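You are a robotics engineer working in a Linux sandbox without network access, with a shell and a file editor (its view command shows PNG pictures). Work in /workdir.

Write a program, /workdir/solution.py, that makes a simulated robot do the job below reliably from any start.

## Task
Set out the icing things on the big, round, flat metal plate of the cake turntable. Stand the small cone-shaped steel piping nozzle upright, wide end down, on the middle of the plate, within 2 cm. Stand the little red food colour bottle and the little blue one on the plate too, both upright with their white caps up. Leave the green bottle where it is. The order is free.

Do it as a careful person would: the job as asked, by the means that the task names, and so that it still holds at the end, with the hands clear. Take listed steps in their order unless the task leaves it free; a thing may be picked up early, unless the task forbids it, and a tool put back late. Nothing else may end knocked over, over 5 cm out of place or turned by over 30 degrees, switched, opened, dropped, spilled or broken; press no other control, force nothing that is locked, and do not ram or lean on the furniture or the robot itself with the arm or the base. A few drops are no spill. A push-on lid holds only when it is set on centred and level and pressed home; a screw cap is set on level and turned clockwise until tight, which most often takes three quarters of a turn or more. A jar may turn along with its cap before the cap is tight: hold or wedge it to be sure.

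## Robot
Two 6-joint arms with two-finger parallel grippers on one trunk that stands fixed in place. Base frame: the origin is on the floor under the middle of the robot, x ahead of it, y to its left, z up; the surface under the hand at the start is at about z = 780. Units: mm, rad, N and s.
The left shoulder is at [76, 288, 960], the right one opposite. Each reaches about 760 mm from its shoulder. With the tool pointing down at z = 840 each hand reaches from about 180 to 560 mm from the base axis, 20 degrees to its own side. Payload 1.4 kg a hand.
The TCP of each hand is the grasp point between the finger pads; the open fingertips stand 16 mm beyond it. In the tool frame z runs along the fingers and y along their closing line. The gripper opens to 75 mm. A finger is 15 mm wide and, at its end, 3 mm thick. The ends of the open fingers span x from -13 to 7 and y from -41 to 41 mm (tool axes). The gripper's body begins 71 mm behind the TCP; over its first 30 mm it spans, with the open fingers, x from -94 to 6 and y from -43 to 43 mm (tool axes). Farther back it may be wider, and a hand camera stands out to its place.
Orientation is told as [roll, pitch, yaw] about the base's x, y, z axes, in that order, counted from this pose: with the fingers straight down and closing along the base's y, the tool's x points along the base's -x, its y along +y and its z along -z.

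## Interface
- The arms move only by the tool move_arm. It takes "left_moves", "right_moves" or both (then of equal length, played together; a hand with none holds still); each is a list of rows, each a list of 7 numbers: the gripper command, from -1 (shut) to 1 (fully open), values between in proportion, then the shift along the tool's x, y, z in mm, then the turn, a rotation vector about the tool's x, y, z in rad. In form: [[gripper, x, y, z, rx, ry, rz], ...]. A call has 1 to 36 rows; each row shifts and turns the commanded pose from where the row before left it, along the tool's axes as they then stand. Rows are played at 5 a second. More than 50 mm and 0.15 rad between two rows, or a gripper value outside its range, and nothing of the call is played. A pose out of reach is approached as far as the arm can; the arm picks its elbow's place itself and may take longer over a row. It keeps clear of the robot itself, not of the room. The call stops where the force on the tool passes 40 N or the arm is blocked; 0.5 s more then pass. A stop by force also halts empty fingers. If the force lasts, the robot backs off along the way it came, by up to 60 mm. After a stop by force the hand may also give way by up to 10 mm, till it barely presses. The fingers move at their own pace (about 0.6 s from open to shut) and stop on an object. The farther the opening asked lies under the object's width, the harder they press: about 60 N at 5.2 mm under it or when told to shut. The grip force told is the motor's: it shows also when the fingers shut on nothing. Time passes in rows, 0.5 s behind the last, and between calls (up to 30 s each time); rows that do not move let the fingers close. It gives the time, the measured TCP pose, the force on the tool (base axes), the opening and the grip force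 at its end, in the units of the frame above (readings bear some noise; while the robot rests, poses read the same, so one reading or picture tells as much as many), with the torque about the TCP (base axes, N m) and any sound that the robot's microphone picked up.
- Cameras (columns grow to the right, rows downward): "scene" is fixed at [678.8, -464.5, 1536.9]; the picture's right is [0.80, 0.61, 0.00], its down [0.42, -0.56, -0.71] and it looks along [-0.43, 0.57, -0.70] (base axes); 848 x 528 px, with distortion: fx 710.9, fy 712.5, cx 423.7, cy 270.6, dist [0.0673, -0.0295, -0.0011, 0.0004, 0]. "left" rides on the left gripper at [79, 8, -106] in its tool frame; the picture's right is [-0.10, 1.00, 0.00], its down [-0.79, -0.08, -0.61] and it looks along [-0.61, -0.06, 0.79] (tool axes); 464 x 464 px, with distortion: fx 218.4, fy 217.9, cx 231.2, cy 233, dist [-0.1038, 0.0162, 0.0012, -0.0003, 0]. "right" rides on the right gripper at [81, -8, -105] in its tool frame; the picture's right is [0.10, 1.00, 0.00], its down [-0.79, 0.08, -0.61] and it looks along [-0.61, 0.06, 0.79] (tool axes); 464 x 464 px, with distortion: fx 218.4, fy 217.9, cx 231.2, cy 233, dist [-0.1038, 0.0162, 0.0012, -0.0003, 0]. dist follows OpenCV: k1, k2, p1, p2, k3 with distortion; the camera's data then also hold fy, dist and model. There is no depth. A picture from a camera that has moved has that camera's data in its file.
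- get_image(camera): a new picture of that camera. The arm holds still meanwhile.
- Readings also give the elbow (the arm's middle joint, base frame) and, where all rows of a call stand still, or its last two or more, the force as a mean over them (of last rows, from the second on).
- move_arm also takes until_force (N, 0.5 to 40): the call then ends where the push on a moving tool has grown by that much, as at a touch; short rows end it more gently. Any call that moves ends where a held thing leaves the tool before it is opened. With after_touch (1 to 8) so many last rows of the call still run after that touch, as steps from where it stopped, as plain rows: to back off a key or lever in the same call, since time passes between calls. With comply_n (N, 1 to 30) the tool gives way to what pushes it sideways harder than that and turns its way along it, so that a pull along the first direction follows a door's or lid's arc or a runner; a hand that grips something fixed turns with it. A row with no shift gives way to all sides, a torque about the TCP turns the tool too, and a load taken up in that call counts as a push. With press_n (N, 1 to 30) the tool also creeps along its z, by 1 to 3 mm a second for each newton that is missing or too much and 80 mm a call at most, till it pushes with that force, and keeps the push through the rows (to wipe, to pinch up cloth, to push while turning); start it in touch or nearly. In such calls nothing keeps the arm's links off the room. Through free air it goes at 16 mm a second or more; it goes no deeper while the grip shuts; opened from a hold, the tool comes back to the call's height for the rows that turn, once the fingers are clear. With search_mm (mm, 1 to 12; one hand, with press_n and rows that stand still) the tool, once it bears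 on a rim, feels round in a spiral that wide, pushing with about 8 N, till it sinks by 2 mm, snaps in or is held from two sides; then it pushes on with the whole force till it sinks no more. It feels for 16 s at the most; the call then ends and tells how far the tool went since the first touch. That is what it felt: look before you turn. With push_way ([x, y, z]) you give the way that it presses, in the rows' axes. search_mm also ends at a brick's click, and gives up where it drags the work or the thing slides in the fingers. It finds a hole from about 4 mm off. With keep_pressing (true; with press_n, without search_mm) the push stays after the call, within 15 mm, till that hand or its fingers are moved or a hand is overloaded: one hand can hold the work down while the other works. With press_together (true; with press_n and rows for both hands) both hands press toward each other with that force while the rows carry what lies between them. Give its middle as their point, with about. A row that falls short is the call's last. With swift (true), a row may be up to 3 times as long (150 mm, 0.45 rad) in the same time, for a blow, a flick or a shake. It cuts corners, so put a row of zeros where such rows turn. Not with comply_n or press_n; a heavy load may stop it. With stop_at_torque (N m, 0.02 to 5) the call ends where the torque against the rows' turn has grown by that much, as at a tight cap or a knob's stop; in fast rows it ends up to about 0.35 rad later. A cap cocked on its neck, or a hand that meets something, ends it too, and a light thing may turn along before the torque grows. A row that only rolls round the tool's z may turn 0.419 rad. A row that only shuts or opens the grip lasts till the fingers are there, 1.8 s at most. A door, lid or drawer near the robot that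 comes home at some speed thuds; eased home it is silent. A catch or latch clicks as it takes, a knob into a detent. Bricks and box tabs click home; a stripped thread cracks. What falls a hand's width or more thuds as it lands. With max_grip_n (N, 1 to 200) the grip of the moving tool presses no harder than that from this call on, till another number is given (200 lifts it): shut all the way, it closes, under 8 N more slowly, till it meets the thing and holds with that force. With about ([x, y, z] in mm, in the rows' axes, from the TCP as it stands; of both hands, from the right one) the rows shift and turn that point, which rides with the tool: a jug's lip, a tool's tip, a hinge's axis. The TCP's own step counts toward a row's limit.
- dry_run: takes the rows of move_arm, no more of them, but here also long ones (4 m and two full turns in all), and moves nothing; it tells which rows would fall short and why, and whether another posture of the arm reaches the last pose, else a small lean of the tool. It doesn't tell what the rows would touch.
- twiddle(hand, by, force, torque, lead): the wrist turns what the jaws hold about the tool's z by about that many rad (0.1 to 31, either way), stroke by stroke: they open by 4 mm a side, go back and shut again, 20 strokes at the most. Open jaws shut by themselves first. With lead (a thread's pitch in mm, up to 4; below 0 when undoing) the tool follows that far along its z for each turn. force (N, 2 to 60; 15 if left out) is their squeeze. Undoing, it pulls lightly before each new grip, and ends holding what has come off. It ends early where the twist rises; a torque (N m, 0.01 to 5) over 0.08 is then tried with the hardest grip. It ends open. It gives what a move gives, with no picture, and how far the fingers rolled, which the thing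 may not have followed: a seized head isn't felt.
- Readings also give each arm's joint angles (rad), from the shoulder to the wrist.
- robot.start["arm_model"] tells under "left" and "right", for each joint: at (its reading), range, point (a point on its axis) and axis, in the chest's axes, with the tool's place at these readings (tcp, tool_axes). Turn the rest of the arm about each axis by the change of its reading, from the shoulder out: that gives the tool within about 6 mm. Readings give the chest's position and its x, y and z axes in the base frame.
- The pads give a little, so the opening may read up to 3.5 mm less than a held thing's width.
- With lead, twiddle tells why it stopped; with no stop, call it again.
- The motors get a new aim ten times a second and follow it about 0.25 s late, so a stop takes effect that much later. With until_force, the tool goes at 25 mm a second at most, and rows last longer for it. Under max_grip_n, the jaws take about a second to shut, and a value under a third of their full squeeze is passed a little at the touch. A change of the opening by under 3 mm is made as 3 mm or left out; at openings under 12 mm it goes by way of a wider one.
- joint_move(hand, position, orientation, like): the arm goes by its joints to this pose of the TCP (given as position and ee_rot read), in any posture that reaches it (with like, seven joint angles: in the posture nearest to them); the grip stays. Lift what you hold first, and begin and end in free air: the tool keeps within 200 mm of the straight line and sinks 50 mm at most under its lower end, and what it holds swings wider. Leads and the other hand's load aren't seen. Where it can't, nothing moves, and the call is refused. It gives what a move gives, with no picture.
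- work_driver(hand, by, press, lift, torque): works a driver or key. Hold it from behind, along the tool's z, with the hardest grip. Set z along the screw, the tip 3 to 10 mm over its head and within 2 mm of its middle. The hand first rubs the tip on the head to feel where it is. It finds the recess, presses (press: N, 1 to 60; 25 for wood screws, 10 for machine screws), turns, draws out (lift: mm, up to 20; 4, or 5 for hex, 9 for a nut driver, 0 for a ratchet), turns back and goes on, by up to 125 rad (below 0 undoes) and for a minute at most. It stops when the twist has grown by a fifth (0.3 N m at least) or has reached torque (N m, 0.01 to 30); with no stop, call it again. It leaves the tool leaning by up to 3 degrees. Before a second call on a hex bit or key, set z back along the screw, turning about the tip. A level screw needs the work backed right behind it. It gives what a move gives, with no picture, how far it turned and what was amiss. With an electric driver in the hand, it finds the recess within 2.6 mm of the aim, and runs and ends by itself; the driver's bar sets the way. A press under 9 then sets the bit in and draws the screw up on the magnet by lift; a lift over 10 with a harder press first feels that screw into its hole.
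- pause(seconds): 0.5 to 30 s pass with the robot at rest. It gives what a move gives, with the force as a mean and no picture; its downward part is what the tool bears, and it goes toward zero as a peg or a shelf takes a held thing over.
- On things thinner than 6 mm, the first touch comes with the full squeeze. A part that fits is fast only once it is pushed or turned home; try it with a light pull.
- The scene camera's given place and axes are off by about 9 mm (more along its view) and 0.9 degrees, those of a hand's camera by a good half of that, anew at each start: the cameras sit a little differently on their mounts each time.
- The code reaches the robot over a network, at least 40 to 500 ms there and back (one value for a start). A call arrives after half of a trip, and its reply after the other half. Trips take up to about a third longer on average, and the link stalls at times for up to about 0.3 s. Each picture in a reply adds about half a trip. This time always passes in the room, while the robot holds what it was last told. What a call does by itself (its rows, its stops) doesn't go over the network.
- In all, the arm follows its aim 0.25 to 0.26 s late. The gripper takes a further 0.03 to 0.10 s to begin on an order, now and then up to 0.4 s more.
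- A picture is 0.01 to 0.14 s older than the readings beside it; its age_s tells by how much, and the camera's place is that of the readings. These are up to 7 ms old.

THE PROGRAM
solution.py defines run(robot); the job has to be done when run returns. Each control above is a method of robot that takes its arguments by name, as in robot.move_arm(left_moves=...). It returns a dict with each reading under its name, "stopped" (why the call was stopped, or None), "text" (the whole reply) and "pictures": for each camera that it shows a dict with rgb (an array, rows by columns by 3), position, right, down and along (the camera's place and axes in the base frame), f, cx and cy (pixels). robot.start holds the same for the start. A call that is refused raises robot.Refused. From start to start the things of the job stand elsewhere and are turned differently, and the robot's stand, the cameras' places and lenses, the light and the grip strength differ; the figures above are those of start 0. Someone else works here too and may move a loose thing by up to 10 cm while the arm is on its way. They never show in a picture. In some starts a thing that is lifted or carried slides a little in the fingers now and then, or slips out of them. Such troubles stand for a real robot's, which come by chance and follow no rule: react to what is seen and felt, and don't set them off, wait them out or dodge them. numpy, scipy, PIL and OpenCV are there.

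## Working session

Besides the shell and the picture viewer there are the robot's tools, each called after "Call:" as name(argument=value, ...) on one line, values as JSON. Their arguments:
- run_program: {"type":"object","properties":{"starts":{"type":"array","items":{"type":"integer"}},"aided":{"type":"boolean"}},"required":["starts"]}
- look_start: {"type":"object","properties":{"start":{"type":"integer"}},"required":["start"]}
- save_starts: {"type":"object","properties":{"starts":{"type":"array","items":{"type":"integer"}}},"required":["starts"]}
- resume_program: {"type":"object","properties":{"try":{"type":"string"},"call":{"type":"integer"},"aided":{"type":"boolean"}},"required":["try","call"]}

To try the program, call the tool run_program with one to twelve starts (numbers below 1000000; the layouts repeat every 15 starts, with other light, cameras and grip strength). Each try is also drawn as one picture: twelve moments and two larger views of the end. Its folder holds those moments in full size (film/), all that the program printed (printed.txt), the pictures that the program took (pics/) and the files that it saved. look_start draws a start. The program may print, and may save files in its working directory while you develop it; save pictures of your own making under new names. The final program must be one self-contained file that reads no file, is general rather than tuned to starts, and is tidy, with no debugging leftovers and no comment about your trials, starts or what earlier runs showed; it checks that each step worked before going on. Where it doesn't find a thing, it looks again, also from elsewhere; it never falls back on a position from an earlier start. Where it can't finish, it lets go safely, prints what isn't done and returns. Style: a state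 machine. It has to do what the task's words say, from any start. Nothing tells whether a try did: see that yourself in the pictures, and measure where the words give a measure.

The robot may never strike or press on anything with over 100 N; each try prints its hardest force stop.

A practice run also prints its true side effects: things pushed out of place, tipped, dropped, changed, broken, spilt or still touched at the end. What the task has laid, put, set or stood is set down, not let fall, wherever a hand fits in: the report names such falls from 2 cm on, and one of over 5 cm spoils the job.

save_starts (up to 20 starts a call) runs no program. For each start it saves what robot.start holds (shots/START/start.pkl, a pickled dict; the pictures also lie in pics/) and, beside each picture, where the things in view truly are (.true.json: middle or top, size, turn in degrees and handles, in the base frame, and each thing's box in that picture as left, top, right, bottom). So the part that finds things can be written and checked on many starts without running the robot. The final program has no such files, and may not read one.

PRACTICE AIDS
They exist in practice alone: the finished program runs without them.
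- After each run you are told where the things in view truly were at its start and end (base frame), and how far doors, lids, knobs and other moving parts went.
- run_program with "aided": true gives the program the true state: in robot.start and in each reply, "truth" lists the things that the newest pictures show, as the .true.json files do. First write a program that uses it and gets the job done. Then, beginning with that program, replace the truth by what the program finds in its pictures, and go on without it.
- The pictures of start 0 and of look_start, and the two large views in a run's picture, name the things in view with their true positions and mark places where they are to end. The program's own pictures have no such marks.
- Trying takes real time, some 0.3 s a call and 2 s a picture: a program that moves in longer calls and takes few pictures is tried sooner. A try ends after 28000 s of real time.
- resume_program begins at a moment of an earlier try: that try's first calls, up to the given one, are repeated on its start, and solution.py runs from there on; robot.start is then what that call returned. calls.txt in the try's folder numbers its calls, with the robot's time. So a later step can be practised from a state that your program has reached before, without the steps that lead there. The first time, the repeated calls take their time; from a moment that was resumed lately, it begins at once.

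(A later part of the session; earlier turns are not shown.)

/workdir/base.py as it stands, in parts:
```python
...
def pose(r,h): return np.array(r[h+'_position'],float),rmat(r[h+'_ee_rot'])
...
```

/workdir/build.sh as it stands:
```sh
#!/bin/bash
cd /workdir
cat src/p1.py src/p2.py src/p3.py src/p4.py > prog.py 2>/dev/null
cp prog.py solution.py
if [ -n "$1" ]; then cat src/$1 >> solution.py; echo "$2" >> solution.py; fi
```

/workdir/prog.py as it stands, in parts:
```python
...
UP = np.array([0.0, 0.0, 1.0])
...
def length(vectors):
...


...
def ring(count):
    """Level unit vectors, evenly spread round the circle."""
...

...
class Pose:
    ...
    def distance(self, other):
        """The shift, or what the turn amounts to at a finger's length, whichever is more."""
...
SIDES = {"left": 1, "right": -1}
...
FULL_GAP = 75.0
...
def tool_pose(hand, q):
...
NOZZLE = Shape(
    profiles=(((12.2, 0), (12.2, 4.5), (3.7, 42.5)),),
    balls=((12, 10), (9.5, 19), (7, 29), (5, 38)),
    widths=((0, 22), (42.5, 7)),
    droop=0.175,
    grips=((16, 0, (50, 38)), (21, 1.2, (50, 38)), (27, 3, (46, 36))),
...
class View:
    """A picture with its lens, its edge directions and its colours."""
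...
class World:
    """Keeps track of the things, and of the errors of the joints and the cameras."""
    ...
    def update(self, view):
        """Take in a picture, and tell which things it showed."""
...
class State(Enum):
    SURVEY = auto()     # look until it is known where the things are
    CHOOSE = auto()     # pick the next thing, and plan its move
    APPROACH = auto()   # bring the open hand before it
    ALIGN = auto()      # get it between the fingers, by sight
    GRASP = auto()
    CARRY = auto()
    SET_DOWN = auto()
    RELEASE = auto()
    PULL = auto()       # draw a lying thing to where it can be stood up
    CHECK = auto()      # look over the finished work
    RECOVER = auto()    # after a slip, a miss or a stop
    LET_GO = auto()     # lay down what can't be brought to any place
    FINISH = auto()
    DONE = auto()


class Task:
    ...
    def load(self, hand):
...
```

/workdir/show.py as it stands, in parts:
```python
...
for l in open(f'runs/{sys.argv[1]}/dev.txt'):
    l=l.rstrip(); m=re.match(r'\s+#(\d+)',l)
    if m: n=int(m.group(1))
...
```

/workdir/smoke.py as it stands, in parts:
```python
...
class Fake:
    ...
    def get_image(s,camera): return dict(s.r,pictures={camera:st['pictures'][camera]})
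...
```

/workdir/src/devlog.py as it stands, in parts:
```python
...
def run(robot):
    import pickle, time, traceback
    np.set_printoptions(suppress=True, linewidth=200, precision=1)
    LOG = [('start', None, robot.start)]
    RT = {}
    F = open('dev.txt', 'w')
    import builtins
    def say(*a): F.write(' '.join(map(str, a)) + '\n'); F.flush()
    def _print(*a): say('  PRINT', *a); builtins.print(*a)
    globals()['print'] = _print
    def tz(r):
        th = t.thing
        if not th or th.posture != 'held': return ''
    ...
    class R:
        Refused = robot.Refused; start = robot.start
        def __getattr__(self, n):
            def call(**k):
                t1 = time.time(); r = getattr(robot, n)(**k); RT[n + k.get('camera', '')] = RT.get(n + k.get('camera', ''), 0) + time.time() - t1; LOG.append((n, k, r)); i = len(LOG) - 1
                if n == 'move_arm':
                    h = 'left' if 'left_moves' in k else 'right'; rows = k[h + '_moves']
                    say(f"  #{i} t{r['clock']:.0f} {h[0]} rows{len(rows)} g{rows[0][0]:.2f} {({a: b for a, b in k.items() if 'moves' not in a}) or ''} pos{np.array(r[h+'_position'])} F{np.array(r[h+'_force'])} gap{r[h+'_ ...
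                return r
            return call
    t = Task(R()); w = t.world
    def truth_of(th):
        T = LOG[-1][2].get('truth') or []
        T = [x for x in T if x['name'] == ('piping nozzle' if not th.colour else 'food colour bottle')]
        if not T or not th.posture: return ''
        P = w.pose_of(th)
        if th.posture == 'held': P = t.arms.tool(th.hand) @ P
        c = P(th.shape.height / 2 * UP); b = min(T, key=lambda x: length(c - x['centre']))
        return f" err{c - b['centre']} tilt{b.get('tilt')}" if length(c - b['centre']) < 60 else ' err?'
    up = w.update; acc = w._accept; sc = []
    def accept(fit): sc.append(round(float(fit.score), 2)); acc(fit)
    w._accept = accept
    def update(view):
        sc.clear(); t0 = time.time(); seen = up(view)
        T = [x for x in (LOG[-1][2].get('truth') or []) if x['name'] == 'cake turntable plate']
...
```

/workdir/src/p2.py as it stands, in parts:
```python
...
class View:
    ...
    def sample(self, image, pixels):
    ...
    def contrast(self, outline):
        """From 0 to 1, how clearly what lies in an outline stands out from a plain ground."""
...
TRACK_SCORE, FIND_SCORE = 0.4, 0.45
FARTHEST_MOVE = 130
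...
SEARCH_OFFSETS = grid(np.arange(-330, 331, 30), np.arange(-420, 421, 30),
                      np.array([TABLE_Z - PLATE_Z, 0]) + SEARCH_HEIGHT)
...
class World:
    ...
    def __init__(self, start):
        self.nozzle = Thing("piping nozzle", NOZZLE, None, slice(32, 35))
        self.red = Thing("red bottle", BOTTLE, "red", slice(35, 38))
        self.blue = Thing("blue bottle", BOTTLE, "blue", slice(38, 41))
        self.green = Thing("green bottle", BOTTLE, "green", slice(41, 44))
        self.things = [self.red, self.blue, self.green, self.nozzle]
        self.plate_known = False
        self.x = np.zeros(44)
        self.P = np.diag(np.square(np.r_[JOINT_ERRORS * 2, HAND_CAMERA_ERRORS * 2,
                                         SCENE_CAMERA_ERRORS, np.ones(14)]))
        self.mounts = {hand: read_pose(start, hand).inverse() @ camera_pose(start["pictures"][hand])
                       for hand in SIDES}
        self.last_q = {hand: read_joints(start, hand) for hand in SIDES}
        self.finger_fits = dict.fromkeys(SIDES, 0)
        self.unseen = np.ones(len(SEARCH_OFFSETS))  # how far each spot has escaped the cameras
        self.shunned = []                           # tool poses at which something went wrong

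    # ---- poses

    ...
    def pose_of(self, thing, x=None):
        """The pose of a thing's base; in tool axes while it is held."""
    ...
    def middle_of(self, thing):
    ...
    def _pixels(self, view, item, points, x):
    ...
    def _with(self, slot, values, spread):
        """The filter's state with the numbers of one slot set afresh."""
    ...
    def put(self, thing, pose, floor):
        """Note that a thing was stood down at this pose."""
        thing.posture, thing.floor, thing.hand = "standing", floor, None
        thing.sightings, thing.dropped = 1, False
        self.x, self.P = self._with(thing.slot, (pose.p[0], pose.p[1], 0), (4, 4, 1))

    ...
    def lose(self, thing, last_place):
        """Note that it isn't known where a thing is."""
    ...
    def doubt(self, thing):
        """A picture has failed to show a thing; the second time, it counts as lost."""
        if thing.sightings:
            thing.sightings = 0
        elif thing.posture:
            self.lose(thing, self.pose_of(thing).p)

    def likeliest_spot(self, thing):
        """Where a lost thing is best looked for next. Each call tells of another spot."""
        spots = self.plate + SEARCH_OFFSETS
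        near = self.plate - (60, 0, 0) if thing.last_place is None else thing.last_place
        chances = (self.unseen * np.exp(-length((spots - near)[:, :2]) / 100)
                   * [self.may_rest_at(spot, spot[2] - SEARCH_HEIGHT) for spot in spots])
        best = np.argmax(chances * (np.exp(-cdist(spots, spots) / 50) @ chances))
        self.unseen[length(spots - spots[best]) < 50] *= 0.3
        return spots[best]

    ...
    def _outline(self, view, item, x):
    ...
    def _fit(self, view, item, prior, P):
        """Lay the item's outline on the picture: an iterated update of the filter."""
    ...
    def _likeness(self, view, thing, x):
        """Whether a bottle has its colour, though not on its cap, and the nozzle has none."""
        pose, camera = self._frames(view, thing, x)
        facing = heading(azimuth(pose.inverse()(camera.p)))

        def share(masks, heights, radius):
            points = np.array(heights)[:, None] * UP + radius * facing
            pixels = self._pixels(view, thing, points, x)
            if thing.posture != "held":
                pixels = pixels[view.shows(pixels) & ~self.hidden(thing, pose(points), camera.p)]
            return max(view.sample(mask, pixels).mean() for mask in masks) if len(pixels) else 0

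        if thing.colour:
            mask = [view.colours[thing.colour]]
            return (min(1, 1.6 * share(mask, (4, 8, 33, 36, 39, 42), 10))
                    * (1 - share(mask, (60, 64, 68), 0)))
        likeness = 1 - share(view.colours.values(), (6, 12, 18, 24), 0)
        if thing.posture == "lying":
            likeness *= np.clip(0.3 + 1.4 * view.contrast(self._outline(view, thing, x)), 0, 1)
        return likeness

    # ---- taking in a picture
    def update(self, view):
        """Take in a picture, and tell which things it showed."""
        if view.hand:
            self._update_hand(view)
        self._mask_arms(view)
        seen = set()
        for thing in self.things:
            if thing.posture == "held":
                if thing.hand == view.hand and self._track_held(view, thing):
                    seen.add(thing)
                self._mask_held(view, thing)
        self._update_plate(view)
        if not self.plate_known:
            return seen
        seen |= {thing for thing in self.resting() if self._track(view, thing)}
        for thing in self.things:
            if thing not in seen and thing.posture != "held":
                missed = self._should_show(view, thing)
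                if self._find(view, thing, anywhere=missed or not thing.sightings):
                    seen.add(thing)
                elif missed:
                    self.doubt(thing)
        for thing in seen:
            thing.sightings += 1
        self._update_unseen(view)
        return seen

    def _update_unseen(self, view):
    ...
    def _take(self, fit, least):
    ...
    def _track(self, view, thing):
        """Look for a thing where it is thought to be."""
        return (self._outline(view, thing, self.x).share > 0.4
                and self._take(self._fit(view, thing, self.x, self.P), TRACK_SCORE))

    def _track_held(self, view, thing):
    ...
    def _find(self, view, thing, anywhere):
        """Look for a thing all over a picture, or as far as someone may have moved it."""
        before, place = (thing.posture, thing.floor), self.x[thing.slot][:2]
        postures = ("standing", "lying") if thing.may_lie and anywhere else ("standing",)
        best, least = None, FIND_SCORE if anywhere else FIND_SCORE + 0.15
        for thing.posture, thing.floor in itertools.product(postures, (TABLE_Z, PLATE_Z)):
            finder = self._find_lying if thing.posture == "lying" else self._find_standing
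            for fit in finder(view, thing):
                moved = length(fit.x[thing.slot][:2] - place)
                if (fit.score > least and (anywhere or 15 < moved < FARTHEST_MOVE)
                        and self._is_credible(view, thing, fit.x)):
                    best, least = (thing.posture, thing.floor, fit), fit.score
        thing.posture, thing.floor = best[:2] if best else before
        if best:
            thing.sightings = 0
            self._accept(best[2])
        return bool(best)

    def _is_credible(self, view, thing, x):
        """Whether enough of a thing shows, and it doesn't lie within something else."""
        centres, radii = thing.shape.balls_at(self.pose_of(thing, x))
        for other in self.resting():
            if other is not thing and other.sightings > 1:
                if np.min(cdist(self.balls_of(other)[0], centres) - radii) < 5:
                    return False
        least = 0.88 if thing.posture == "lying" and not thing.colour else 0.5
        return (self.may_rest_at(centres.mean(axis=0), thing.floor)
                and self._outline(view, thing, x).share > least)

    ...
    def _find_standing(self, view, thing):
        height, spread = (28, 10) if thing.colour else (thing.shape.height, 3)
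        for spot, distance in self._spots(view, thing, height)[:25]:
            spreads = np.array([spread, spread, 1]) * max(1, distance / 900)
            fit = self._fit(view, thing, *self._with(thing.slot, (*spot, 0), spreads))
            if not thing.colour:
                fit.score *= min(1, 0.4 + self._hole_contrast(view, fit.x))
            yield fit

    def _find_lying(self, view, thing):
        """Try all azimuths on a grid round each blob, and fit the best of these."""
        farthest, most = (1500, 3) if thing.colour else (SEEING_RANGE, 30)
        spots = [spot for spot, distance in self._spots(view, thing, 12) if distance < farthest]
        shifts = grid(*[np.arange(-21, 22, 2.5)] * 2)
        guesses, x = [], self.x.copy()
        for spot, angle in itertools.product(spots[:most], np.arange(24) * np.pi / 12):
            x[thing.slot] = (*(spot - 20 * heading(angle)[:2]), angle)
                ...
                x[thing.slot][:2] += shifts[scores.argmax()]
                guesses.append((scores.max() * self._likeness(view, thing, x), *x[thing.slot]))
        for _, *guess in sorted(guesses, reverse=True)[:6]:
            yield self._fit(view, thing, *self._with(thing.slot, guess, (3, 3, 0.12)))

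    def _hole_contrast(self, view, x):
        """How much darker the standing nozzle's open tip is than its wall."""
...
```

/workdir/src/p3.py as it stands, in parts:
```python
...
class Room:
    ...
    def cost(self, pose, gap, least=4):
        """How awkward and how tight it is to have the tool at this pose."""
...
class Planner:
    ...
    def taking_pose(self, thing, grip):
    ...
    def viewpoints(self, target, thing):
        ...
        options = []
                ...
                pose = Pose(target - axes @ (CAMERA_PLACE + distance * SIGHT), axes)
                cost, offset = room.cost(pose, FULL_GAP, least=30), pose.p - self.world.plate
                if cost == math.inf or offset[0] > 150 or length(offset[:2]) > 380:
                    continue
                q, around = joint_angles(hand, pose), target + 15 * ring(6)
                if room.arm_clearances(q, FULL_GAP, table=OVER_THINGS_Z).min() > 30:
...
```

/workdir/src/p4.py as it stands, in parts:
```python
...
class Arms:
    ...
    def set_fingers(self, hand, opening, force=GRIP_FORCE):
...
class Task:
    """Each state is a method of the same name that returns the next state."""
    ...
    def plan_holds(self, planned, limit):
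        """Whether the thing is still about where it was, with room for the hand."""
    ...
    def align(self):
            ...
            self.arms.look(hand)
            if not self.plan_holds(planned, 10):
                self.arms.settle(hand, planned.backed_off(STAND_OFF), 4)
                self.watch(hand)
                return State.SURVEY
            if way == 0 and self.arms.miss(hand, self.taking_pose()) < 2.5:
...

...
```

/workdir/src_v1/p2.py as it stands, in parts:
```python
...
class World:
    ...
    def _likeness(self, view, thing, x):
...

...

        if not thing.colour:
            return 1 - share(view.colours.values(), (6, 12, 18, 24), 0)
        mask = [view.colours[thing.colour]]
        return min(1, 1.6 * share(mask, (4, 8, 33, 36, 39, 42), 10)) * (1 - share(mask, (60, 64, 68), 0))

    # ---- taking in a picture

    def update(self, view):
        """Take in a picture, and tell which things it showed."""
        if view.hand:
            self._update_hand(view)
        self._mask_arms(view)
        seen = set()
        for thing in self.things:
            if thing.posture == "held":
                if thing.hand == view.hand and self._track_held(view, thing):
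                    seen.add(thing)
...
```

View /workdir/v/o.png

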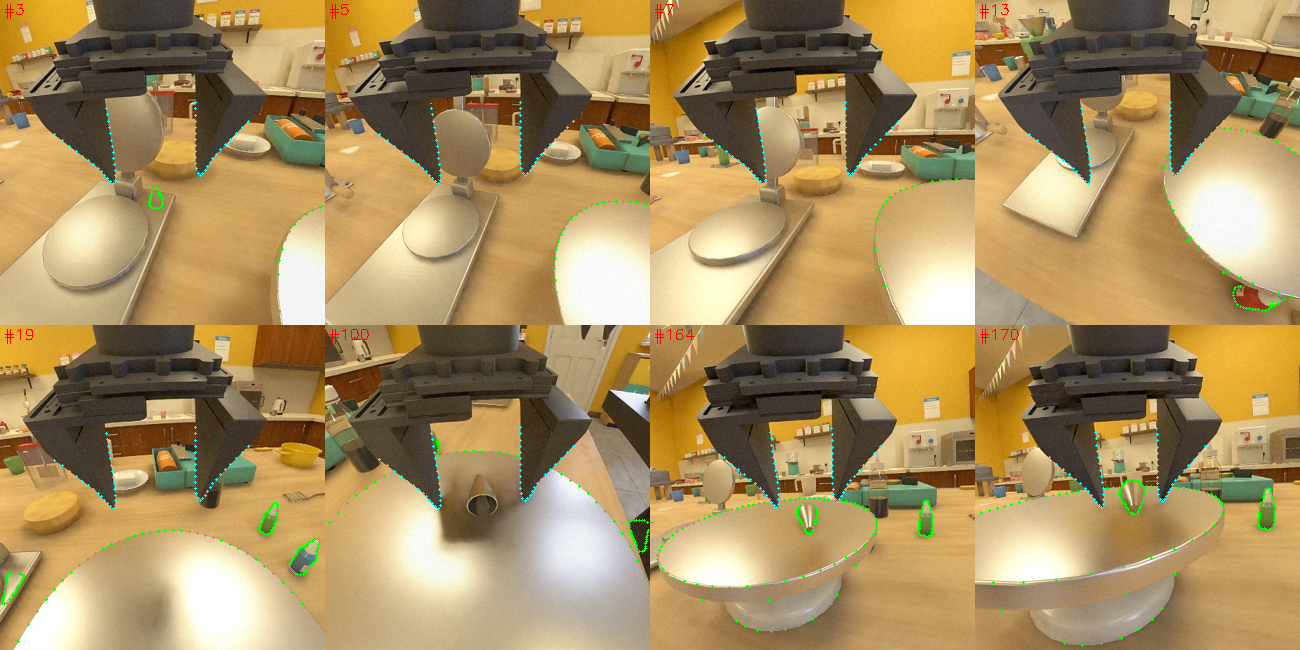

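```bash
cd /workdir && python3 - <<'E'
import re
s=open('src/p2.py').read()
def rep(a,b):
    global s
    assert s.count(a)==1,(s.count(a),a)
    s=s.replace(a,b)
rep("""        self.shunned = []                           # tool poses at which something went wrong
""","""        self.shunned = []                           # tool poses at which something went wrong
        self.phantoms = []                          # spots of finds that a second look disproved
""")
rep("""        thing.sightings, thing.dropped = 1, False
""","""        thing.sightings, thing.last_place, thing.dropped = 1, pose.p, False
""")
rep("""        elif thing.posture:
            self.lose(thing, self.pose_of(thing).p)
""","""        elif thing.posture and length(self.pose_of(thing).p - self.expected_place(thing)) < 20:
            self.lose(thing, thing.last_place)
        elif thing.posture:
            self.phantoms.append(self.middle_of(thing))
            thing.posture = None

    def expected_place(self, thing):
        \"\"\"Where a thing was last known to be, or else on the robot's side of the turntable.\"\"\"
        return self.plate - (60, 0, 0) if thing.last_place is None else thing.last_place
""")
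rep("""        spots = self.plate + SEARCH_OFFSETS
        near = self.plate - (60, 0, 0) if thing.last_place is None else thing.last_place
""","""        spots, near = self.plate + SEARCH_OFFSETS, self.expected_place(thing)
""")
rep("""        likeness = 1 - share(view.colours.values(), (6, 12, 18, 24), 0)
        if thing.posture == "lying":
            likeness *= np.clip(0.3 + 1.4 * view.contrast(self._outline(view, thing, x)), 0, 1)
        return likeness
""","""        return 1 - share(view.colours.values(), (6, 12, 18, 24), 0)

    def _distinctness(self, view, thing, x):
        \"\"\"The nozzle has no colour to tell it by: standing, its open tip must be dark,
        and lying, it must stand out from the ground.\"\"\"
        if thing.colour:
            return 1
        if thing.posture == "lying":
            return np.clip(0.3 + 1.4 * view.contrast(self._outline(view, thing, x)), 0, 1)
        tip = 0.9 * ring(8) + (NOZZLE.height - 0.5) * UP
        wall = np.array([24, 28, 32])[:, None] * UP
        tip, wall = (view.sample(view.light, self._pixels(view, thing, points, x))
                     for points in (tip, wall))
        return min(1, 0.4 + np.median(wall) - tip.min())
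""")
rep("""        for thing in seen:
            thing.sightings += 1
""","""        for thing in seen:
            thing.sightings += 1
            if thing.sightings > 1 and thing.posture != "held":
                thing.last_place = self.pose_of(thing).p
""")
rep("""        return (self._outline(view, thing, self.x).share > 0.4
                and self._take(self._fit(view, thing, self.x, self.P), TRACK_SCORE))
""","""        if self._outline(view, thing, self.x).share < 0.4:
            return False
        fit = self._fit(view, thing, self.x, self.P)
        if thing.posture == "lying" and thing.sightings < 2:
            fit.score *= self._distinctness(view, thing, fit.x)
        return self._take(fit, TRACK_SCORE)
""")
rep("""                moved = length(fit.x[thing.slot][:2] - place)
                if (fit.score > least and (anywhere or 15 < moved < FARTHEST_MOVE)
                        and self._is_credible(view, thing, fit.x)):
                    best, least = (thing.posture, thing.floor, fit), fit.score
""","""                moved = length(fit.x[thing.slot][:2] - place)
                score = (fit.score * self._distinctness(view, thing, fit.x)
                         - self._surprise(thing, fit.x))
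                if (score > least and (anywhere or 15 < moved < FARTHEST_MOVE)
                        and self._is_credible(view, thing, fit.x)):
                    best, least = (thing.posture, thing.floor, fit), score
""")
rep("""    def _is_credible(self""","""    def _surprise(self, thing, x):
        \"\"\"What is taken off the score of a find for being in an unlikely place.\"\"\"
        middle = self.pose_of(thing, x)(thing.shape.height / 2 * UP)
        way = 0 if thing.colour else length((middle - self.expected_place(thing))[:2])
        return (max(0, way - 150) / 1200
                + 0.12 * sum(length(middle - phantom) < 25 for phantom in self.phantoms))

    def _is_credible(self""")
rep("""            fit = self._fit(view, thing, *self._with(thing.slot, (*spot, 0), spreads))
            if not thing.colour:
                fit.score *= min(1, 0.4 + self._hole_contrast(view, fit.x))
            yield fit
""","""            yield self._fit(view, thing, *self._with(thing.slot, (*spot, 0), spreads))
""")
rep("""                guesses.append((scores.max() * self._likeness(view, thing, x), *x[thing.slot]))
""","""                looks = self._likeness(view, thing, x) * self._distinctness(view, thing, x)
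                guesses.append((scores.max() * looks, *x[thing.slot]))
""")
i=s.index("    def _hole_contrast"); s=s[:i].rstrip()+"\n\n"
open('src/p2.py','w').write(s)

s=open('src/p3.py').read()
rep("""                cost, offset = room.cost(pose, FULL_GAP, least=30), pose.p - self.world.plate
                if cost == math.inf or offset[0] > 150 or length(offset[:2]) > 380:
                    continue
""","""                cost, offset = room.cost(pose, FULL_GAP, least=30), pose.p - self.world.plate
                if cost == math.inf or length(offset[:2]) > (380 if offset[0] < 30 else 130):
                    continue    # what stands behind the turntable isn't known
""")
open('src/p3.py','w').write(s)

s=open('src/p4.py').read()
rep("""            if not self.plan_holds(planned, 10):
                self.arms.settle""","""            if not self.plan_holds(planned, 10):
                if planned.distance(self.taking_pose()) < 10:
                    self.world.shunned.append(planned)
                self.arms.settle""")
open('src/p4.py','w').write(s)

s=open('src/devlog.py').read()
rep("""    LOG = [('start', None, robot.start)]
""","""    START = robot.start
    if globals().get('RESUME'):
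        START = dict(robot.pause(seconds=0.5)); START['pictures'] = {c: robot.get_image(camera=c)['pictures'][c] for c in ('scene', 'left', 'right')}
    LOG = [('start', None, START)]
""")
rep("start = robot.start\n","start = START\n")
rep("""    t = Task(R()); w = t.world
""","""    t = Task(R()); w = t.world
    if globals().get('RESUME'):
        for th in t.wanted: th.may_lie = True
        for h in SIDES:
            if START[h + '_finger_gap'] < 70: t.arms.set_fingers(h, 75)
        LOG[1:] = []
""")
open('src/devlog.py','w').write(s)
E
grep -n "taking_pose" src/p4.py | head -20; sed -n 80,90p runs/014_start34/calls.txt; sed -n 28,32p runs/010_start4/calls.txt
```

```text
196:    def taking_pose(self):
197:        return self.planner.taking_pose(self.thing, self.grip)
253:        if not self.thing.sightings or planned.distance(self.taking_pose()) > limit:
256:        return room.cost(self.taking_pose(), self.grip.opening, least=0) < math.inf
308:        hand, thing, planned = self.grip.hand, self.thing, self.taking_pose()
319:        self.travel(hand, joint_angles(hand, self.taking_pose().backed_off(STAND_OFF)))
325:            planned = self.taking_pose()
331:                if planned.distance(self.taking_pose()) < 10:
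336:            if way == 0 and self.arms.miss(hand, self.taking_pose()) < 2.5:
340:            self.arms.touch_down(hand, self.taking_pose().shifted(-OVER_FLOOR * UP))
384:        poses = self.way.poses(self.taking_pose().shifted(OVER_FLOOR * UP), middle)
432:            self.world.shunned.append(self.taking_pose())
80 160.9 s move_arm
81 162.3 s move_arm
82 162.4 s get_image
83 163.2 s get_image
84 166.2 s move_arm
85 166.3 s get_image
86 175.9 s move_arm
87 175.9 s get_image
88 177.3 s move_arm
89 178.2 s move_arm
90 178.2 s get_image
28 60.8 s get_image
29 61.2 s get_image
30 66.0 s move_arm
```

```bash
cd /workdir && ./build.sh devlog.py "RESUME=1" && cat > t_init.py <<'E'
import sys,pickle,json,glob
from prog import *
np.set_printoptions(suppress=True,precision=0)
S=[(f's{s}',pickle.load(open(f'shots/{s}/start.pkl','rb')),sum((json.load(open(f)) if isinstance(json.load(open(f)),list) else json.load(open(f))['things'] for f in glob.glob(f'shots/{s}/pics/*.true.json')),[])) for s in range(20)]
for r in sorted(glob.glob('runs/01[04-9]_*/log.pkl')):
    st=pickle.load(open(r,'rb'))['log'][0][2]
    if st.get('truth') and st['clock']==0: S.append((r.split('/')[1],st,st['truth']))
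for n,st,T in S:
    w=World(st)
    for c in ('scene',*SIDES): w.update(View(c,st['pictures'][c],st))
    o=[]
    for th in w.things:
        C=[np.array(x['centre']) for x in T if x['name']==('food colour bottle' if th.colour else 'piping nozzle')]
        e=min([length(c-w.middle_of(th)) for c in C],default=-1) if th.posture else 0
        o.append(f"{th.name[:3]}{th.sightings if th.posture else '-'}"+(f'!{e:.0f}' if e>25 or e<0 else ''))
    print(n,*o,end=' | ')
E
python3 t_init.py
```

```text
s0 red2 blu2 gre- pip1 | s1 red2 blu- gre1!91 pip2 | s2 red1 blu2 gre- pip- | s3 red3 blu2 gre- pip2 | s4 red2 blu1!29 gre1 pip1!367 | s5 red1 blu2 gre- pip1 | s6 red1 blu2 gre1 pip2 | s7 red3 blu1 gre1!166 pip3 | s8 red2 blu1 gre1!200 pip2 | s9 red3 blu3 gre1 pip2 | s10 red3 blu2 gre1!142 pip2 | s11 red2 blu- gre1 pip- | s12 red2 blu2 gre1 pip1 | s13 red2 blu- gre1 pip1 | s14 red2 blu2 gre1 pip2 | s15 red2 blu2 gre- pip- | s16 red2 blu2 gre3!88 pip3 | s17 red2 blu2 gre3!234 pip3 | s18 red3 blu2 gre1!234 pip2 | s19 red2 blu2 gre1 pip2 | 010_start0 red2 blu2 gre- pip1 | 010_start1 red2 blu- gre1!91 pip2 | 010_start14 red2 blu2 gre1 pip2 | 010_start4 red2 blu1!29 gre1 pip1!367 | 014_start30 red2 blu2 gre- pip1 | 014_start34 red2 blu2 gre2 pip1 | 014_start42 red2 blu3 gre1 pip2 | 
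```

Call:
resume_program(try="014_start34", call=85, aided=true)

```text
start 34: the program ran to its end; ended at 628 s after 292 calls; force stops 0; side effects: food colour tipped; food colour was dropped, not set down; food colour bottle was let fall 12 cm into its place; picture: runs/015_start34/film.png
truly, at the start (base frame, mm): piping nozzle middle [333.0, 144.0, 801.0], turned -73.0 degrees; cake turntable plate top top [470.0, 232.0, 874.0], turned 90.0 degrees; food colour bottle middle [342.0, 216.0, 817.0], turned 110.0 degrees; food colour bottle middle [554.0, -6.0, 817.0], turned -51.0 degrees; oil dish middle [370.0, -410.0, 798.0], turned 90.0 degrees; small baking tin middle [590.0, -410.0, 787.0], turned 90.0 degrees; cake turntable plate middle [470.0, 232.0, 868.0], turned to -0.0 degrees (shut 0.0, open 360.0); cake turntable middle [470.0, 232.0, 820.0], turned -90.0 degrees; pastry brush middle [750.0, -250.0, 785.0], turned 90.0 degrees; food colour bottle middle [650.0, -8.0, 817.0], turned 90.0 degrees; dumpling wrapper press middle [495.0, 550.0, 808.0], turned -90.0 degrees
truly, at the end (base frame, mm): piping nozzle middle [475.0, 227.0, 895.0], turned 95.0 degrees; cake turntable plate top top [470.0, 232.0, 874.0], turned -164.0 degrees; food colour bottle middle [484.0, 296.0, 911.0], turned 40.0 degrees; food colour bottle middle [602.0, 117.0, 793.0], turned -85.0 degrees; oil dish middle [370.0, -410.0, 798.0], turned 90.0 degrees; cake turntable plate middle [470.0, 232.0, 868.0], turned to 106.0 degrees (shut 0.0, open 360.0); cake turntable middle [470.0, 232.0, 820.0], turned -90.0 degrees; dumpling wrapper press middle [495.0, 550.0, 808.0], turned -90.0 degrees; small baking tin middle [590.0, -410.0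, 787.0], turned 90.0 degrees; dumpling wrapper press lever middle [641.0, 550.0, 948.0], turned to 100.0 degrees (shut 0.0, open 100.0)
truly, parts that move: cake turntable plate turns from 0 (shut) to 360 (open) degrees: -0 at the start, -0.8 to 110.6 on the way, 106 at the end; dumpling wrapper press lever turns from 0 (shut) to 100 (open) degrees: 100 at the start, 100 to 100 on the way, 100 at the end
GRASP: missed the piping nozzle
GRASP: missed the piping nozzle
ALIGN: the arm fell short
RECOVER: the arm fell short
RECOVER: the arm fell short
ALIGN: the arm fell short
RECOVER: the arm fell short
RECOVER: the arm fell short
ALIGN: the arm fell short
RECOVER: left hand out of reach, approached as far as the arm can
RECOVER: left hand out of reach, approached as far as the arm can
not done: the blue bottle hasn't been stood in its place
states 84 pics 63 real 1423 ['pip pull', 'pip lying', 'pip lying', 'pip pull', 'pip lying', 'pip lying', 'pip lying', 'red pull', 'red pull', 'red pull', 'red pull', 'red lying']
```

```bash
cd /workdir && cat > lg.sh <<'E'
#!/bin/bash
# lg.sh RUN from to : condensed log between call numbers
python3 - "$@" <<'P'
import sys,re
run=sys.argv[1]; lo=int(sys.argv[2]) if len(sys.argv)>2 else 0; hi=int(sys.argv[3]) if len(sys.argv)>3 else 9999; mode=sys.argv[4] if len(sys.argv)>4 else ''
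n=0; cur=''
for l in open(f'runs/{run}/dev.txt'):
    l=l.rstrip(); m=re.match(r'\s+#(\d+)',l)
    if m: n=int(m.group(1))
    if not lo<=n<=hi or (l.strip().startswith('miss') and 'm' not in mode): continue
    if l.startswith('  plan'): cur=l.split()[1][:3]
    if l.startswith(('SURVEY','CHOOSE','APPROACH')): continue
    if 's' in mode and m and not re.search(r'STOP|reach|heard|max_grip',l): continue
    if 'LOOK' in l:
        parts=l.split('|'); l=re.sub(r'\d\.\ds |plate\[[^]]*\]','',parts[0])+'|'.join(p for p in parts[1:] if p.strip().startswith(cur) or 'a' in mode)
    l=re.sub(r'np.float64|array|\{.max_grip_n.: \d+\}|offset=|shift=',"",l); l=re.sub(r'(\d\.\d\d)\d+',r'\1',l); l=re.sub(r' +',' ',l)
    if not m and not l.startswith(' '): l=l.split()[0]
    print((f'[{n}]' if 's' in mode and not m else '')+l[:190],end='\n' if m or len(l)>12 else ' ')
P
E
chmod +x lg.sh; ./lg.sh 015_start34 0 999 s
```

```text
 #1 t170 l rows2 g1.00 pos[511.9 72.9 928.8] F[ 0.6 -0.1 0.8] gap74.8 gf0.0
[8] plan piping nozzle lying left h15 op75.0 pitch 0.10 spin 0 -> Pull(([0., 0., 0.]), turn=(-1.04))
[11]ALIGN [22]PULL  #23 t213 l rows2 g-1.00 pos[470.2 176.7 891.1] F[-3.1 1.5 1.6] gap20.6 gf11.2
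 #28 t221 l rows2 g1.00 pos[487.2 173.5 893.4] F[ 1.1 -0.1 1.4] gap75.0 gf0.1
[32] plan piping nozzle lying left h23 op50 pitch -0.60 spin 0 -> Place(([0., 0., 0.]), yaw=(5.86))
[35]ALIGN [45]GRASP  #46 t244 l rows2 g-1.00 pos[460.2 164.4 894.1] F[-1. 0.2 1.2] gap0.0 gf23.6
[46] PRINT GRASP: missed the piping nozzle
[46]RECOVER  #47 t245 l rows2 g0.33 pos[459.9 166.1 893.1] F[-1.4 0.4 0.5] gap50.0 gf0.0
[51] plan piping nozzle lying left h23 op50 pitch -0.60 spin 0 -> Place(([0., 0., 0.]), yaw=(5.86))
[54]ALIGN [64] plan piping nozzle lying left h15 op75.0 pitch 0.10 spin 0 -> Pull(([0., 0., 0.]), turn=(-0.52))
[67]ALIGN [76]PULL  #77 t290 l rows2 g-1.00 pos[507.4 205.9 891.7] F[-0.2 -0.2 1.1] gap20.7 gf10.9
 #82 t298 l rows2 g1.00 pos[512.3 210.6 893.4] F[-1.3 0.2 1.1] gap75.0 gf0.1
[86] plan piping nozzle lying left h23 op50 pitch -0.60 spin 0 -> Place(([0., 0., 0.]), yaw=(5.86))
[89]ALIGN [100] plan piping nozzle lying left h23 op50 pitch -0.60 spin 0 -> Place(([0., 0., 0.]), yaw=(5.86))
[103]ALIGN [111]GRASP  #112 t334 l rows2 g-1.00 pos[501.6 198.4 894.3] F[ 0.3 -0.3 0.5] gap0.0 gf0.0
[112] PRINT GRASP: missed the piping nozzle
[112]RECOVER  #113 t336 l rows2 g0.33 pos[501.2 197.8 892.3] F[ 0.3 -0.2 0.5] gap50.0 gf0.0
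[118] plan piping nozzle lying left h23 op50 pitch -0.60 spin 0 -> Place(([0., 0., 0.]), yaw=(5.86))
[121]ALIGN [131]GRASP  #132 t366 l rows2 g-1.00 pos[521.8 242.6 889.8] F[-2.4 1.7 0.6] gap14.3 gf18.5
[135]CARRY [139]SET_DOWN [146]RELEASE  #147 t388 l rows2 g0.33 pos[456.3 229.5 915.2] F[ 1. 0.2 -0.3] gap49.8 gf0.0
[154] plan red bottle lying left h52 op75.0 pitch -0.60 spin 0 -> Pull(([0., 0., 0.]), turn=(-0.52))
[157]ALIGN [163] PRINT ALIGN: the arm fell short
[163]RECOVER  #164 t418 l rows2 g1.00 pos[260.8 312.6 833.8] F[-1.9 -1.6 0.3] gap74.8 gf0.0
[170] PRINT RECOVER: the arm fell short
[170]RECOVER  #171 t426 l rows2 g1.00 pos[251.8 329. 870.4] F[-1.2 -1.8 0.1] gap74.8 gf0.1
[177] PRINT RECOVER: the arm fell short
[177]RECOVER [179] plan red bottle lying left h30 op75.0 pitch -0.45 spin 0 -> Pull(([ 0., 45., 0.]), turn=(-0.52))
[182]ALIGN [188] PRINT ALIGN: the arm fell short
[188]RECOVER  #189 t453 l rows2 g1.00 pos[269.4 282.9 840.6] F[-0.6 -2.3 0.6] gap74.8 gf0.0
[195] PRINT RECOVER: the arm fell short
[195]RECOVER  #196 t461 l rows2 g1.00 pos[260.2 289.9 881.1] F[-1.1 -2.8 -0.9] gap74.8 gf0.1
[202] PRINT RECOVER: the arm fell short
[202]RECOVER [204] plan red bottle lying left h37 op56.0 pitch 0.10 spin 0 -> Pull(([ 0., 45., 0.]), turn=(-0.52))
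[207]ALIGN [213] PRINT ALIGN: the arm fell short
[213]RECOVER  #214 t491 l rows2 g0.49 pos[278.6 251.4 846.3] F[-0.6 -0.6 -0.1] gap55.8 gf0.0
[216] PRINT RECOVER: left hand out of reach, approached as far as the arm can
[216]RECOVER  #217 t494 l rows2 g0.49 pos[277.3 234.5 890.7] F[ 0.1 1.3 -2.2] gap55.8 gf0.0
[218] PRINT RECOVER: left hand out of reach, approached as far as the arm can
[218]RECOVER [220] plan red bottle lying left h40 op56.0 pitch 0.60 spin 0 -> Pull(([45. , 77.9, 0. ]), turn=(0.0))
[224]ALIGN [237]PULL  #238 t534 l rows2 g-1.00 pos[281. 275.7 800.7] F[-1.3 -0.9 0.3] gap25.1 gf10.0
 #243 t541 l rows2 g0.49 pos[325.9 358.5 799.7] F[-0.3 -0.5 0.1] gap56.1 gf0.1
[246] plan red bottle lying left h39 op56 pitch -0.52 spin 0 -> Place(([ 0., 68., 0.]), yaw=(5.86))
[250]ALIGN [268]GRASP  #269 t575 l rows2 g-1.00 pos[328.5 357.6 800.6] F[-0.9 -1.6 0.6] gap24.9 gf19.0
[270]CARRY [273]SET_DOWN [279]RELEASE  #280 t596 l rows2 g0.49 pos[468.6 304. 925.1] F[-3.3 -0.4 0.5] gap55.8 gf0.1
[282]CHECK [286]FINISH [287] PRINT not done: the blue bottle hasn't been stood in its place
```

```bash
cd /workdir && ./lg.sh 015_start34 38 64 m; ./lg.sh 015_start34 156 166 m; python3 over.py 015_start34 30,36,41,42,43,50,63,110,130,136,140,141 1.3 4 110,60,350,300
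```

```text
 #38 t234 l rows1 g0.33 pos[449.7 157.7 906.4] F[-2.1 1. -1.9] gap50.0 gf0.0
 miss [ 1.1 -0.8 -4.7] lag [-11. -28. -4. -8. -17. -21.]
 #39 t235 l rows3 g0.33 pos[461.1 166.2 893. ] F[ 1.8 -3.2 2.6] gap50.0 gf0.0
 miss [ 3.5 0.6 -1.3] lag [ -7. -3. 17. -2. -24. -14.]
 #40 t236 l rows1 g0.33 pos[457.4 163.7 893.4] F[ 3.2 -2.6 0.8] gap50.0 gf0.1
 miss [-0.4 -2. -0.9] lag [ -4. -18. 20. 6. -24. -14.]
 #41 t237 l rows1 g0.33 pos[457.9 165.5 893.6] F[ 2.9 -3. -0.9] gap50.2 gf0.1
 miss [ 0.2 -0.8 -0.4] lag [ -8. -23. 22. 6. -22. -12.]
 #42 LOOK left [0.95, 0.62] err[-9.3 6.4] pip+5 ly [472.3 193.4 217.9] err[-10.2 5.5 0.3] tilt100
 #43 t238 l rows2 g0.33 pos[459.7 165.2 892.2] F[-2.3 0.6 5.6] gap50.0 gf0.0
 miss [ 2.1 -0.7 3. ] lag [-11. 11. 21. 3. -32. -12.]
 #44 t239 l rows3 g0.33 pos[460.6 166. 891.7] F[-2.8 0.3 5.4] gap50.0 gf0.0
 miss [ 2.5 -0.2 5. ] lag [-13. 13. 24. 7. -38. -12.]
 #45 t240 l rows1 g0.33 pos[459.1 165.5 892.9] F[-2.7 3. 1.2] gap50.0 gf0.5
GRASP  #46 t244 l rows2 g-1.00 pos[460.2 164.4 894.1] F[-1. 0.2 1.2] gap0.0 gf23.6
 PRINT GRASP: missed the piping nozzle
RECOVER  #47 t245 l rows2 g0.33 pos[459.9 166.1 893.1] F[-1.4 0.4 0.5] gap50.0 gf0.0
 #48 t247 l rows6 g0.33 pos[435.6 146.3 923.1] F[ 1.8 -0.6 -1.7] gap50.0 gf0.0
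 miss [-2. -2.6 -5.2] lag [ -7. -32. -1. -2. -1. -11.]
 #49 t248 l rows1 g0.33 pos[437.2 147.1 928.8] F[ 2.3 -2.7 -0.9] gap50.0 gf0.1
 miss [-0.1 -2.2 0.6] lag [-13. -31. 15. -11. -10. -20.]
 #50 LOOK left [0.93, 0.79, 0.94, 0.67] err[-9.1 6.4] red+5 ly [286.8 246.5 126.9] err[-10.4 4.1 -0.5] tilt90 | gre+12 st [645.1 -1.8 0. ] err[-4.9 6.2 0. ] tilt0 | pip+1 ly [505.1 225.2 241
 #51 LOOK scene [0.87, 0.41, 0.65, 0.75] err[-9.2 6.3] blu+3 ly [601.3 125.4 187.1] err[-37.4 3.9 -0.5] tilt90 | gre+13 st [645. -1.9 0. ] err[-5. 6.1 0. ] tilt0 | pip+2 ly [505.1 225.2 241.
 plan piping nozzle lying left h23 op50 pitch -0.60 spin 0 -> Place(([0., 0., 0.]), yaw=(5.86))
 #52 t253 l rows6 g0.33 pos[483.3 171.2 922.6] F[-5.3 4.2 -1.2] gap50.0 gf0.0
 miss [-2.4 0.9 -5.4] lag [-12. -2. -11. 3. -13. -15.]
 #53 LOOK left [0.95, 0.75, 0.84, 0.55] err[-9.5 6.4] pip+3 ly [504.7 225.5 242.2] err[-10. 7. 0.3] tilt100
 #54 t254 l rows2 g0.33 pos[484.8 170.8 926.6] F[-4.8 2.5 -1.3] gap50.0 gf0.1
 miss [-0.8 -0.2 -0.8] lag [-13. -22. -1. -8. -19. -23.]
ALIGN  #55 LOOK left [0.96, 0.7, 0.65, 0.83, 0.59] err[-9.4 6.5] pip+4 ly [504.7 225.8 242.7] err[-9.9 7.2 0.3] tilt100
 #56 t256 l rows4 g0.33 pos[492.1 183.5 902.4] F[ 2.5 -2. 1.7] gap50.0 gf0.1
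 miss [-1.3 0.2 -5.4] lag [-11. 5. -3. 2. -13. -16.]
 #57 t258 l rows3 g0.33 pos[499. 195.7 889.6] F[-6.6 5.2 1.1] gap50.0 gf0.5
 miss [ 0.5 2. -1.2] lag [-11. -2. 14. -14. -15. -21.]
 #58 t258 l rows1 g0.33 pos[499.9 196.5 890.7] F[ 1.5 -1.8 0.1] gap50.0 gf0.1
 miss [ 1.5 2.4 -0.1] lag [-10. -21. 18. -14. -36. -19.]
 #59 t259 l rows1 g0.33 pos[499.7 196.2 891. ] F[ 2.9 -2.6 0.1] gap50.0 gf0.1
 miss [ 1.1 2.3 -0.1] lag [ -9. -30. 23. -17. -33. -19.]
 #60 t260 l rows1 g0.33 pos[499.5 196.2 891.2] F[ 2.6 -2.6 0.1] gap50.0 gf0.4
 miss [1. 2.7 0.3] lag [ -6. -34. 21. -17. -29. -19.]
 #61 t261 l rows1 g0.33 pos[498.2 192.7 891. ] F[ 3.7 -2.3 -0.6] gap50.0 gf0.1
 miss [-0.3 -1.2 -0.8] lag [ 0. -31. 18. -12. -19. -19.]
 #62 LOOK left [0.92, 0.85, 0.64] err[-9.4 6.6] pip+1 ly [496.4 231.5 267. ] err[-12.7 6.6 0.3] tilt100
 #63 t265 l rows6 g0.33 pos[483.1 165.9 929.9] F[-2.3 2.4 -1.8] gap50.0 gf0.0
 miss [-1.9 -2.3 1.9] lag [ -4. -34. 4. -10. -20. -17.]
 #64 LOOK left [0.93, 0.78, 0.61, 0.83, 0.71] err[-9.4 6.6] pip+2 ly [496.6 231.7 266.9] err[-12.5 6.8 0.3] tilt100
 plan piping nozzle lying left h15 op75.0 pitch 0.10 spin 0 -> Pull(([0., 0., 0.]), turn=(-0.52))
 #156 LOOK left [0.9, 0.81, 0.95, 0.8] err[-9.6 7.3] red+13 ly [286.2 246.7 127.3] err[-11.2 4.1 -0.5] tilt90 | gre+30 st [645.8 -0.4 0. ] err? | pip+3 st [467. 233.7 0. ] err[-9. 6.7 0.2] t
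 #157 t411 l rows9 g1.00 pos[258.7 310. 831.3] F[ 0. -1.7 2.1] gap74.8 gf0.1
 miss [ -8.1 -10.9 -4.3] lag [-17. 61. -79. 60. 16. -69.]
ALIGN  #158 t412 l rows2 g1.00 pos[260.9 313.5 833.1] F[-1.5 -2.8 1.4] gap74.8 gf0.1
 miss [-6. -8. -2.3] lag [-17. 61. -89. 67. 17. -69.]
 #159 t413 l rows2 g1.00 pos[260.5 313.4 833.7] F[-1.6 -1.8 0.7] gap74.8 gf0.0
 miss [-6.4 -7.6 -1.6] lag [-15. 65. -89. 63. 16. -71.]
 #160 t414 l rows2 g1.00 pos[259. 312.9 833.5] F[-2.9 -3.9 0.4] gap74.8 gf0.1
 miss [-7.8 -8.2 -2.1] lag [-15. 63. -91. 62. 14. -64.]
 #161 t415 l rows2 g1.00 pos[260.1 311.6 834.2] F[-1.2 -1.1 0.2] gap74.8 gf0.0
 miss [-6.1 -9.6 -1.3] lag [-17. 70. -98. 70. 3. -80.]
 #162 t416 l rows2 g1.00 pos[261.4 312.8 833.9] F[-1.6 -1.8 0.9] gap74.8 gf0.0
 miss [-5.5 -8.6 -1.6] lag [-17. 67. -93. 70. 13. -73.]
 #163 t417 l rows2 g1.00 pos[260.7 312.6 833.8] F[-1.6 -2.2 0.7] gap74.8 gf0.0
 miss [-6.3 -8.9 -1.6] lag [-19. 65. -91. 65. 15. -71.]
 PRINT ALIGN: the arm fell short
RECOVER  #164 t418 l rows2 g1.00 pos[260.8 312.6 833.8] F[-1.9 -1.6 0.3] gap74.8 gf0.0
 #165 t420 l rows6 g1.00 pos[252.8 329.5 872.1] F[ 2.4 1.9 -2. ] gap74.8 gf0.0
 miss [-6.8 -8.8 0.6] lag [-13. 61. -87. 45. 17. -62.]
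 #166 t421 l rows2 g1.00 pos[251. 329.1 870.3] F[-0.5 -2.6 1.4] gap74.8 gf0.1
 miss [-8.7 -9.6 -1.6] lag [-12. 76. -95. 51. 15. -62.]
```

View /workdir/v/o.png

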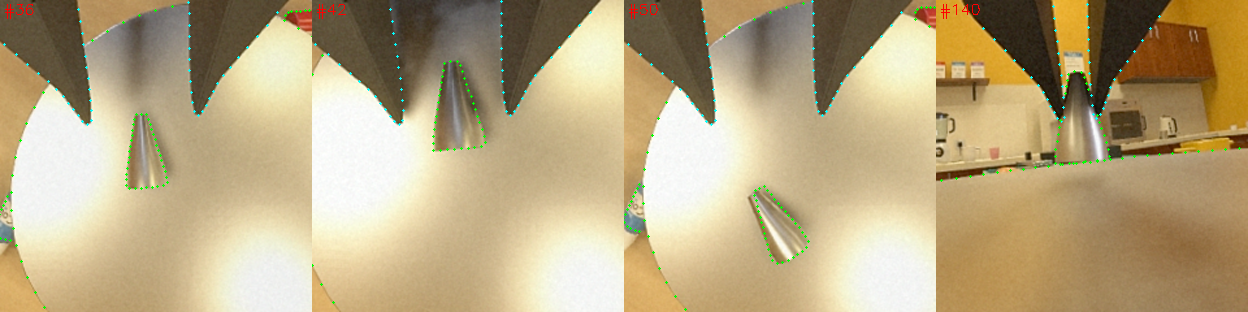

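```bash
cd /workdir && python3 - <<'E'
import pickle
from prog import *
np.set_printoptions(suppress=True,precision=3,linewidth=200)
D=pickle.load(open('runs/015_start34/log.pkl','rb')); L=D['log']
for i,hand,a0,q0,aims,q1,s in D['aims']:
    if i in (155,157,158,178,180,182,205,207,215,216,218,221):
        print(i,'aim',aims[-1],'q',q1,'d',tool_pose(hand,q1).p-tool_pose(hand,aims[-1]).p, s)
        if i==157: print(aims)
for i in (155,156,157,215,216):
    print(i,L[i][0],[ (k,v) for k,v in L[i][2].items() if k not in('pictures','truth','text') and not k.startswith(('left_','right_','chest'))])
E
./lg.sh 015_start34 153 157 m; grep -c . runs/015_start34/calls.txt; sed -n 130,136p runs/015_start34/calls.txt
```

```text
155 aim [-0.657  0.048  1.963  1.474  1.065  0.835] q [-0.63  -0.035  2.044  1.433  1.063  0.908] d [ -7.202 -13.996  -2.964] None
157 aim [-0.654  0.358  2.328  0.816  1.088  0.835] q [-0.637  0.297  2.407  0.756  1.072  0.904] d [ -3.87  -11.27    0.076] None
[[-0.657  0.048  1.963  1.474  1.065  0.835]
 [-0.644  0.031  2.098  1.338  1.074  0.879]
 [-0.647  0.083  2.145  1.251  1.078  0.864]
 [-0.651  0.136  2.191  1.163  1.083  0.85 ]
 [-0.654  0.188  2.238  1.076  1.088  0.835]
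 [-0.654  0.225  2.266  1.011  1.088  0.835]
 [-0.654  0.266  2.29   0.946  1.088  0.835]
 [-0.654  0.31   2.311  0.881  1.088  0.835]
 [-0.654  0.358  2.328  0.816  1.088  0.835]]
158 aim [-0.654  0.358  2.3    0.84   1.097  0.835] q [-0.637  0.297  2.389  0.773  1.08   0.904] d [ -5.536 -12.815  -1.374] None
180 aim [-0.5   -0.104  2.396  0.938  1.121  1.268] q [-0.457 -0.18   2.452  0.913  1.119  1.367] d [ -3.638 -12.091   0.927] None
182 aim [-0.512  0.087  2.528  0.633  1.132  1.246] q [-0.466  0.009  2.595  0.597  1.129  1.344] d [ -3.854 -12.949   2.135] None
205 aim [ 0.038 -0.214  2.292  1.033  1.662  1.838] q [ 0.103 -0.225  2.311  1.035  1.667  1.944] d [ -4.008 -11.954  -2.599] None
207 aim [ 0.028 -0.103  2.493  0.75   1.652  1.813] q [ 0.093 -0.113  2.506  0.754  1.665  1.92 ] d [ -2.532 -10.21   -1.221] None
215 aim [ 0.125 -0.21   2.338  0.984  1.642  1.957] q [ 0.183 -0.204  2.36   0.983  1.655  2.056] d [-6.136 -8.314 -6.979] None
216 aim [ 0.111 -0.209  2.336  0.97   1.663  1.936] q [ 0.183 -0.204  2.36   0.983  1.655  2.056] d [-10.588 -14.329  -7.276] left hand out of reach, approached as far as the arm can
218 aim [ 0.208 -0.249  2.198  1.185  1.654  2.083] q [ 0.185 -0.246  2.227  1.148  1.653  2.056] d [ 1.222  4.343 -7.713] left hand out of reach, approached as far as the arm can
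155 move_arm [('stopped', None), ('clock', 408.2), ("left joints allow a turn about the tool's z of", [3.142, -1.047])]
156 get_image [('stopped', None), ('taken', '')]
157 move_arm [('stopped', None), ('clock', 411.1), ("left joints allow a turn about the tool's z of", [3.142, -0.175])]
215 move_arm [('stopped', None), ('clock', 492.5), ("left joints allow a turn about the tool's z of", [4.363, 0.0])]
216 move_arm [('stopped', None), ('clock', 493.3), ('left hand out of reach, approached as far as the arm can', 'row 1 (row 1: joint 6 at its end (1 is at the shoulder); short by 7.0 mm and 0.017 rad)'), ("left joints allow a turn about the tool's z of", [4.363, 0.0])]
 #153 t393 l rows1 g0.33 pos[414.9 239.4 924.9] F[-3.4 1.1 -0.3] gap49.8 gf0.1
 miss [-1.5 -4.3 -4.5] lag [ -62. 10. -27. 19. -102. -21.]
 #154 LOOK left [0.96, 0.75] err[-9.8 7.5] pip+2 st [468.2 233.9 0. ] err[-7.8 6.9 0.2] tilt0
 plan red bottle lying left h52 op75.0 pitch -0.60 spin 0 -> Pull(([0., 0., 0.]), turn=(-0.52))
 #155 t408 l rows36 g0.33 pos[264.9 311.8 989.1] F[ 1.2 0.9 -0.1] gap49.8 gf0.2
 miss [ -4.1 -11.9 0.9] lag [-27. 83. -81. 41. 2. -73.]
 #156 LOOK left [0.9, 0.81, 0.95, 0.8] err[-9.6 7.3] red+13 ly [286.2 246.7 127.3] err[-11.2 4.1 -0.5] tilt90 
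 #157 t411 l rows9 g1.00 pos[258.7 310. 831.3] F[ 0. -1.7 2.1] gap74.8 gf0.1
 miss [ -8.1 -10.9 -4.3] lag [-17. 61. -79. 60. 16. -69.]
ALIGN 377
130 236.1 s move_arm
131 236.9 s move_arm
132 237.0 s get_image
133 238.2 s move_arm
134 239.4 s move_arm
135 240.2 s move_arm
136 243.6 s move_arm
```

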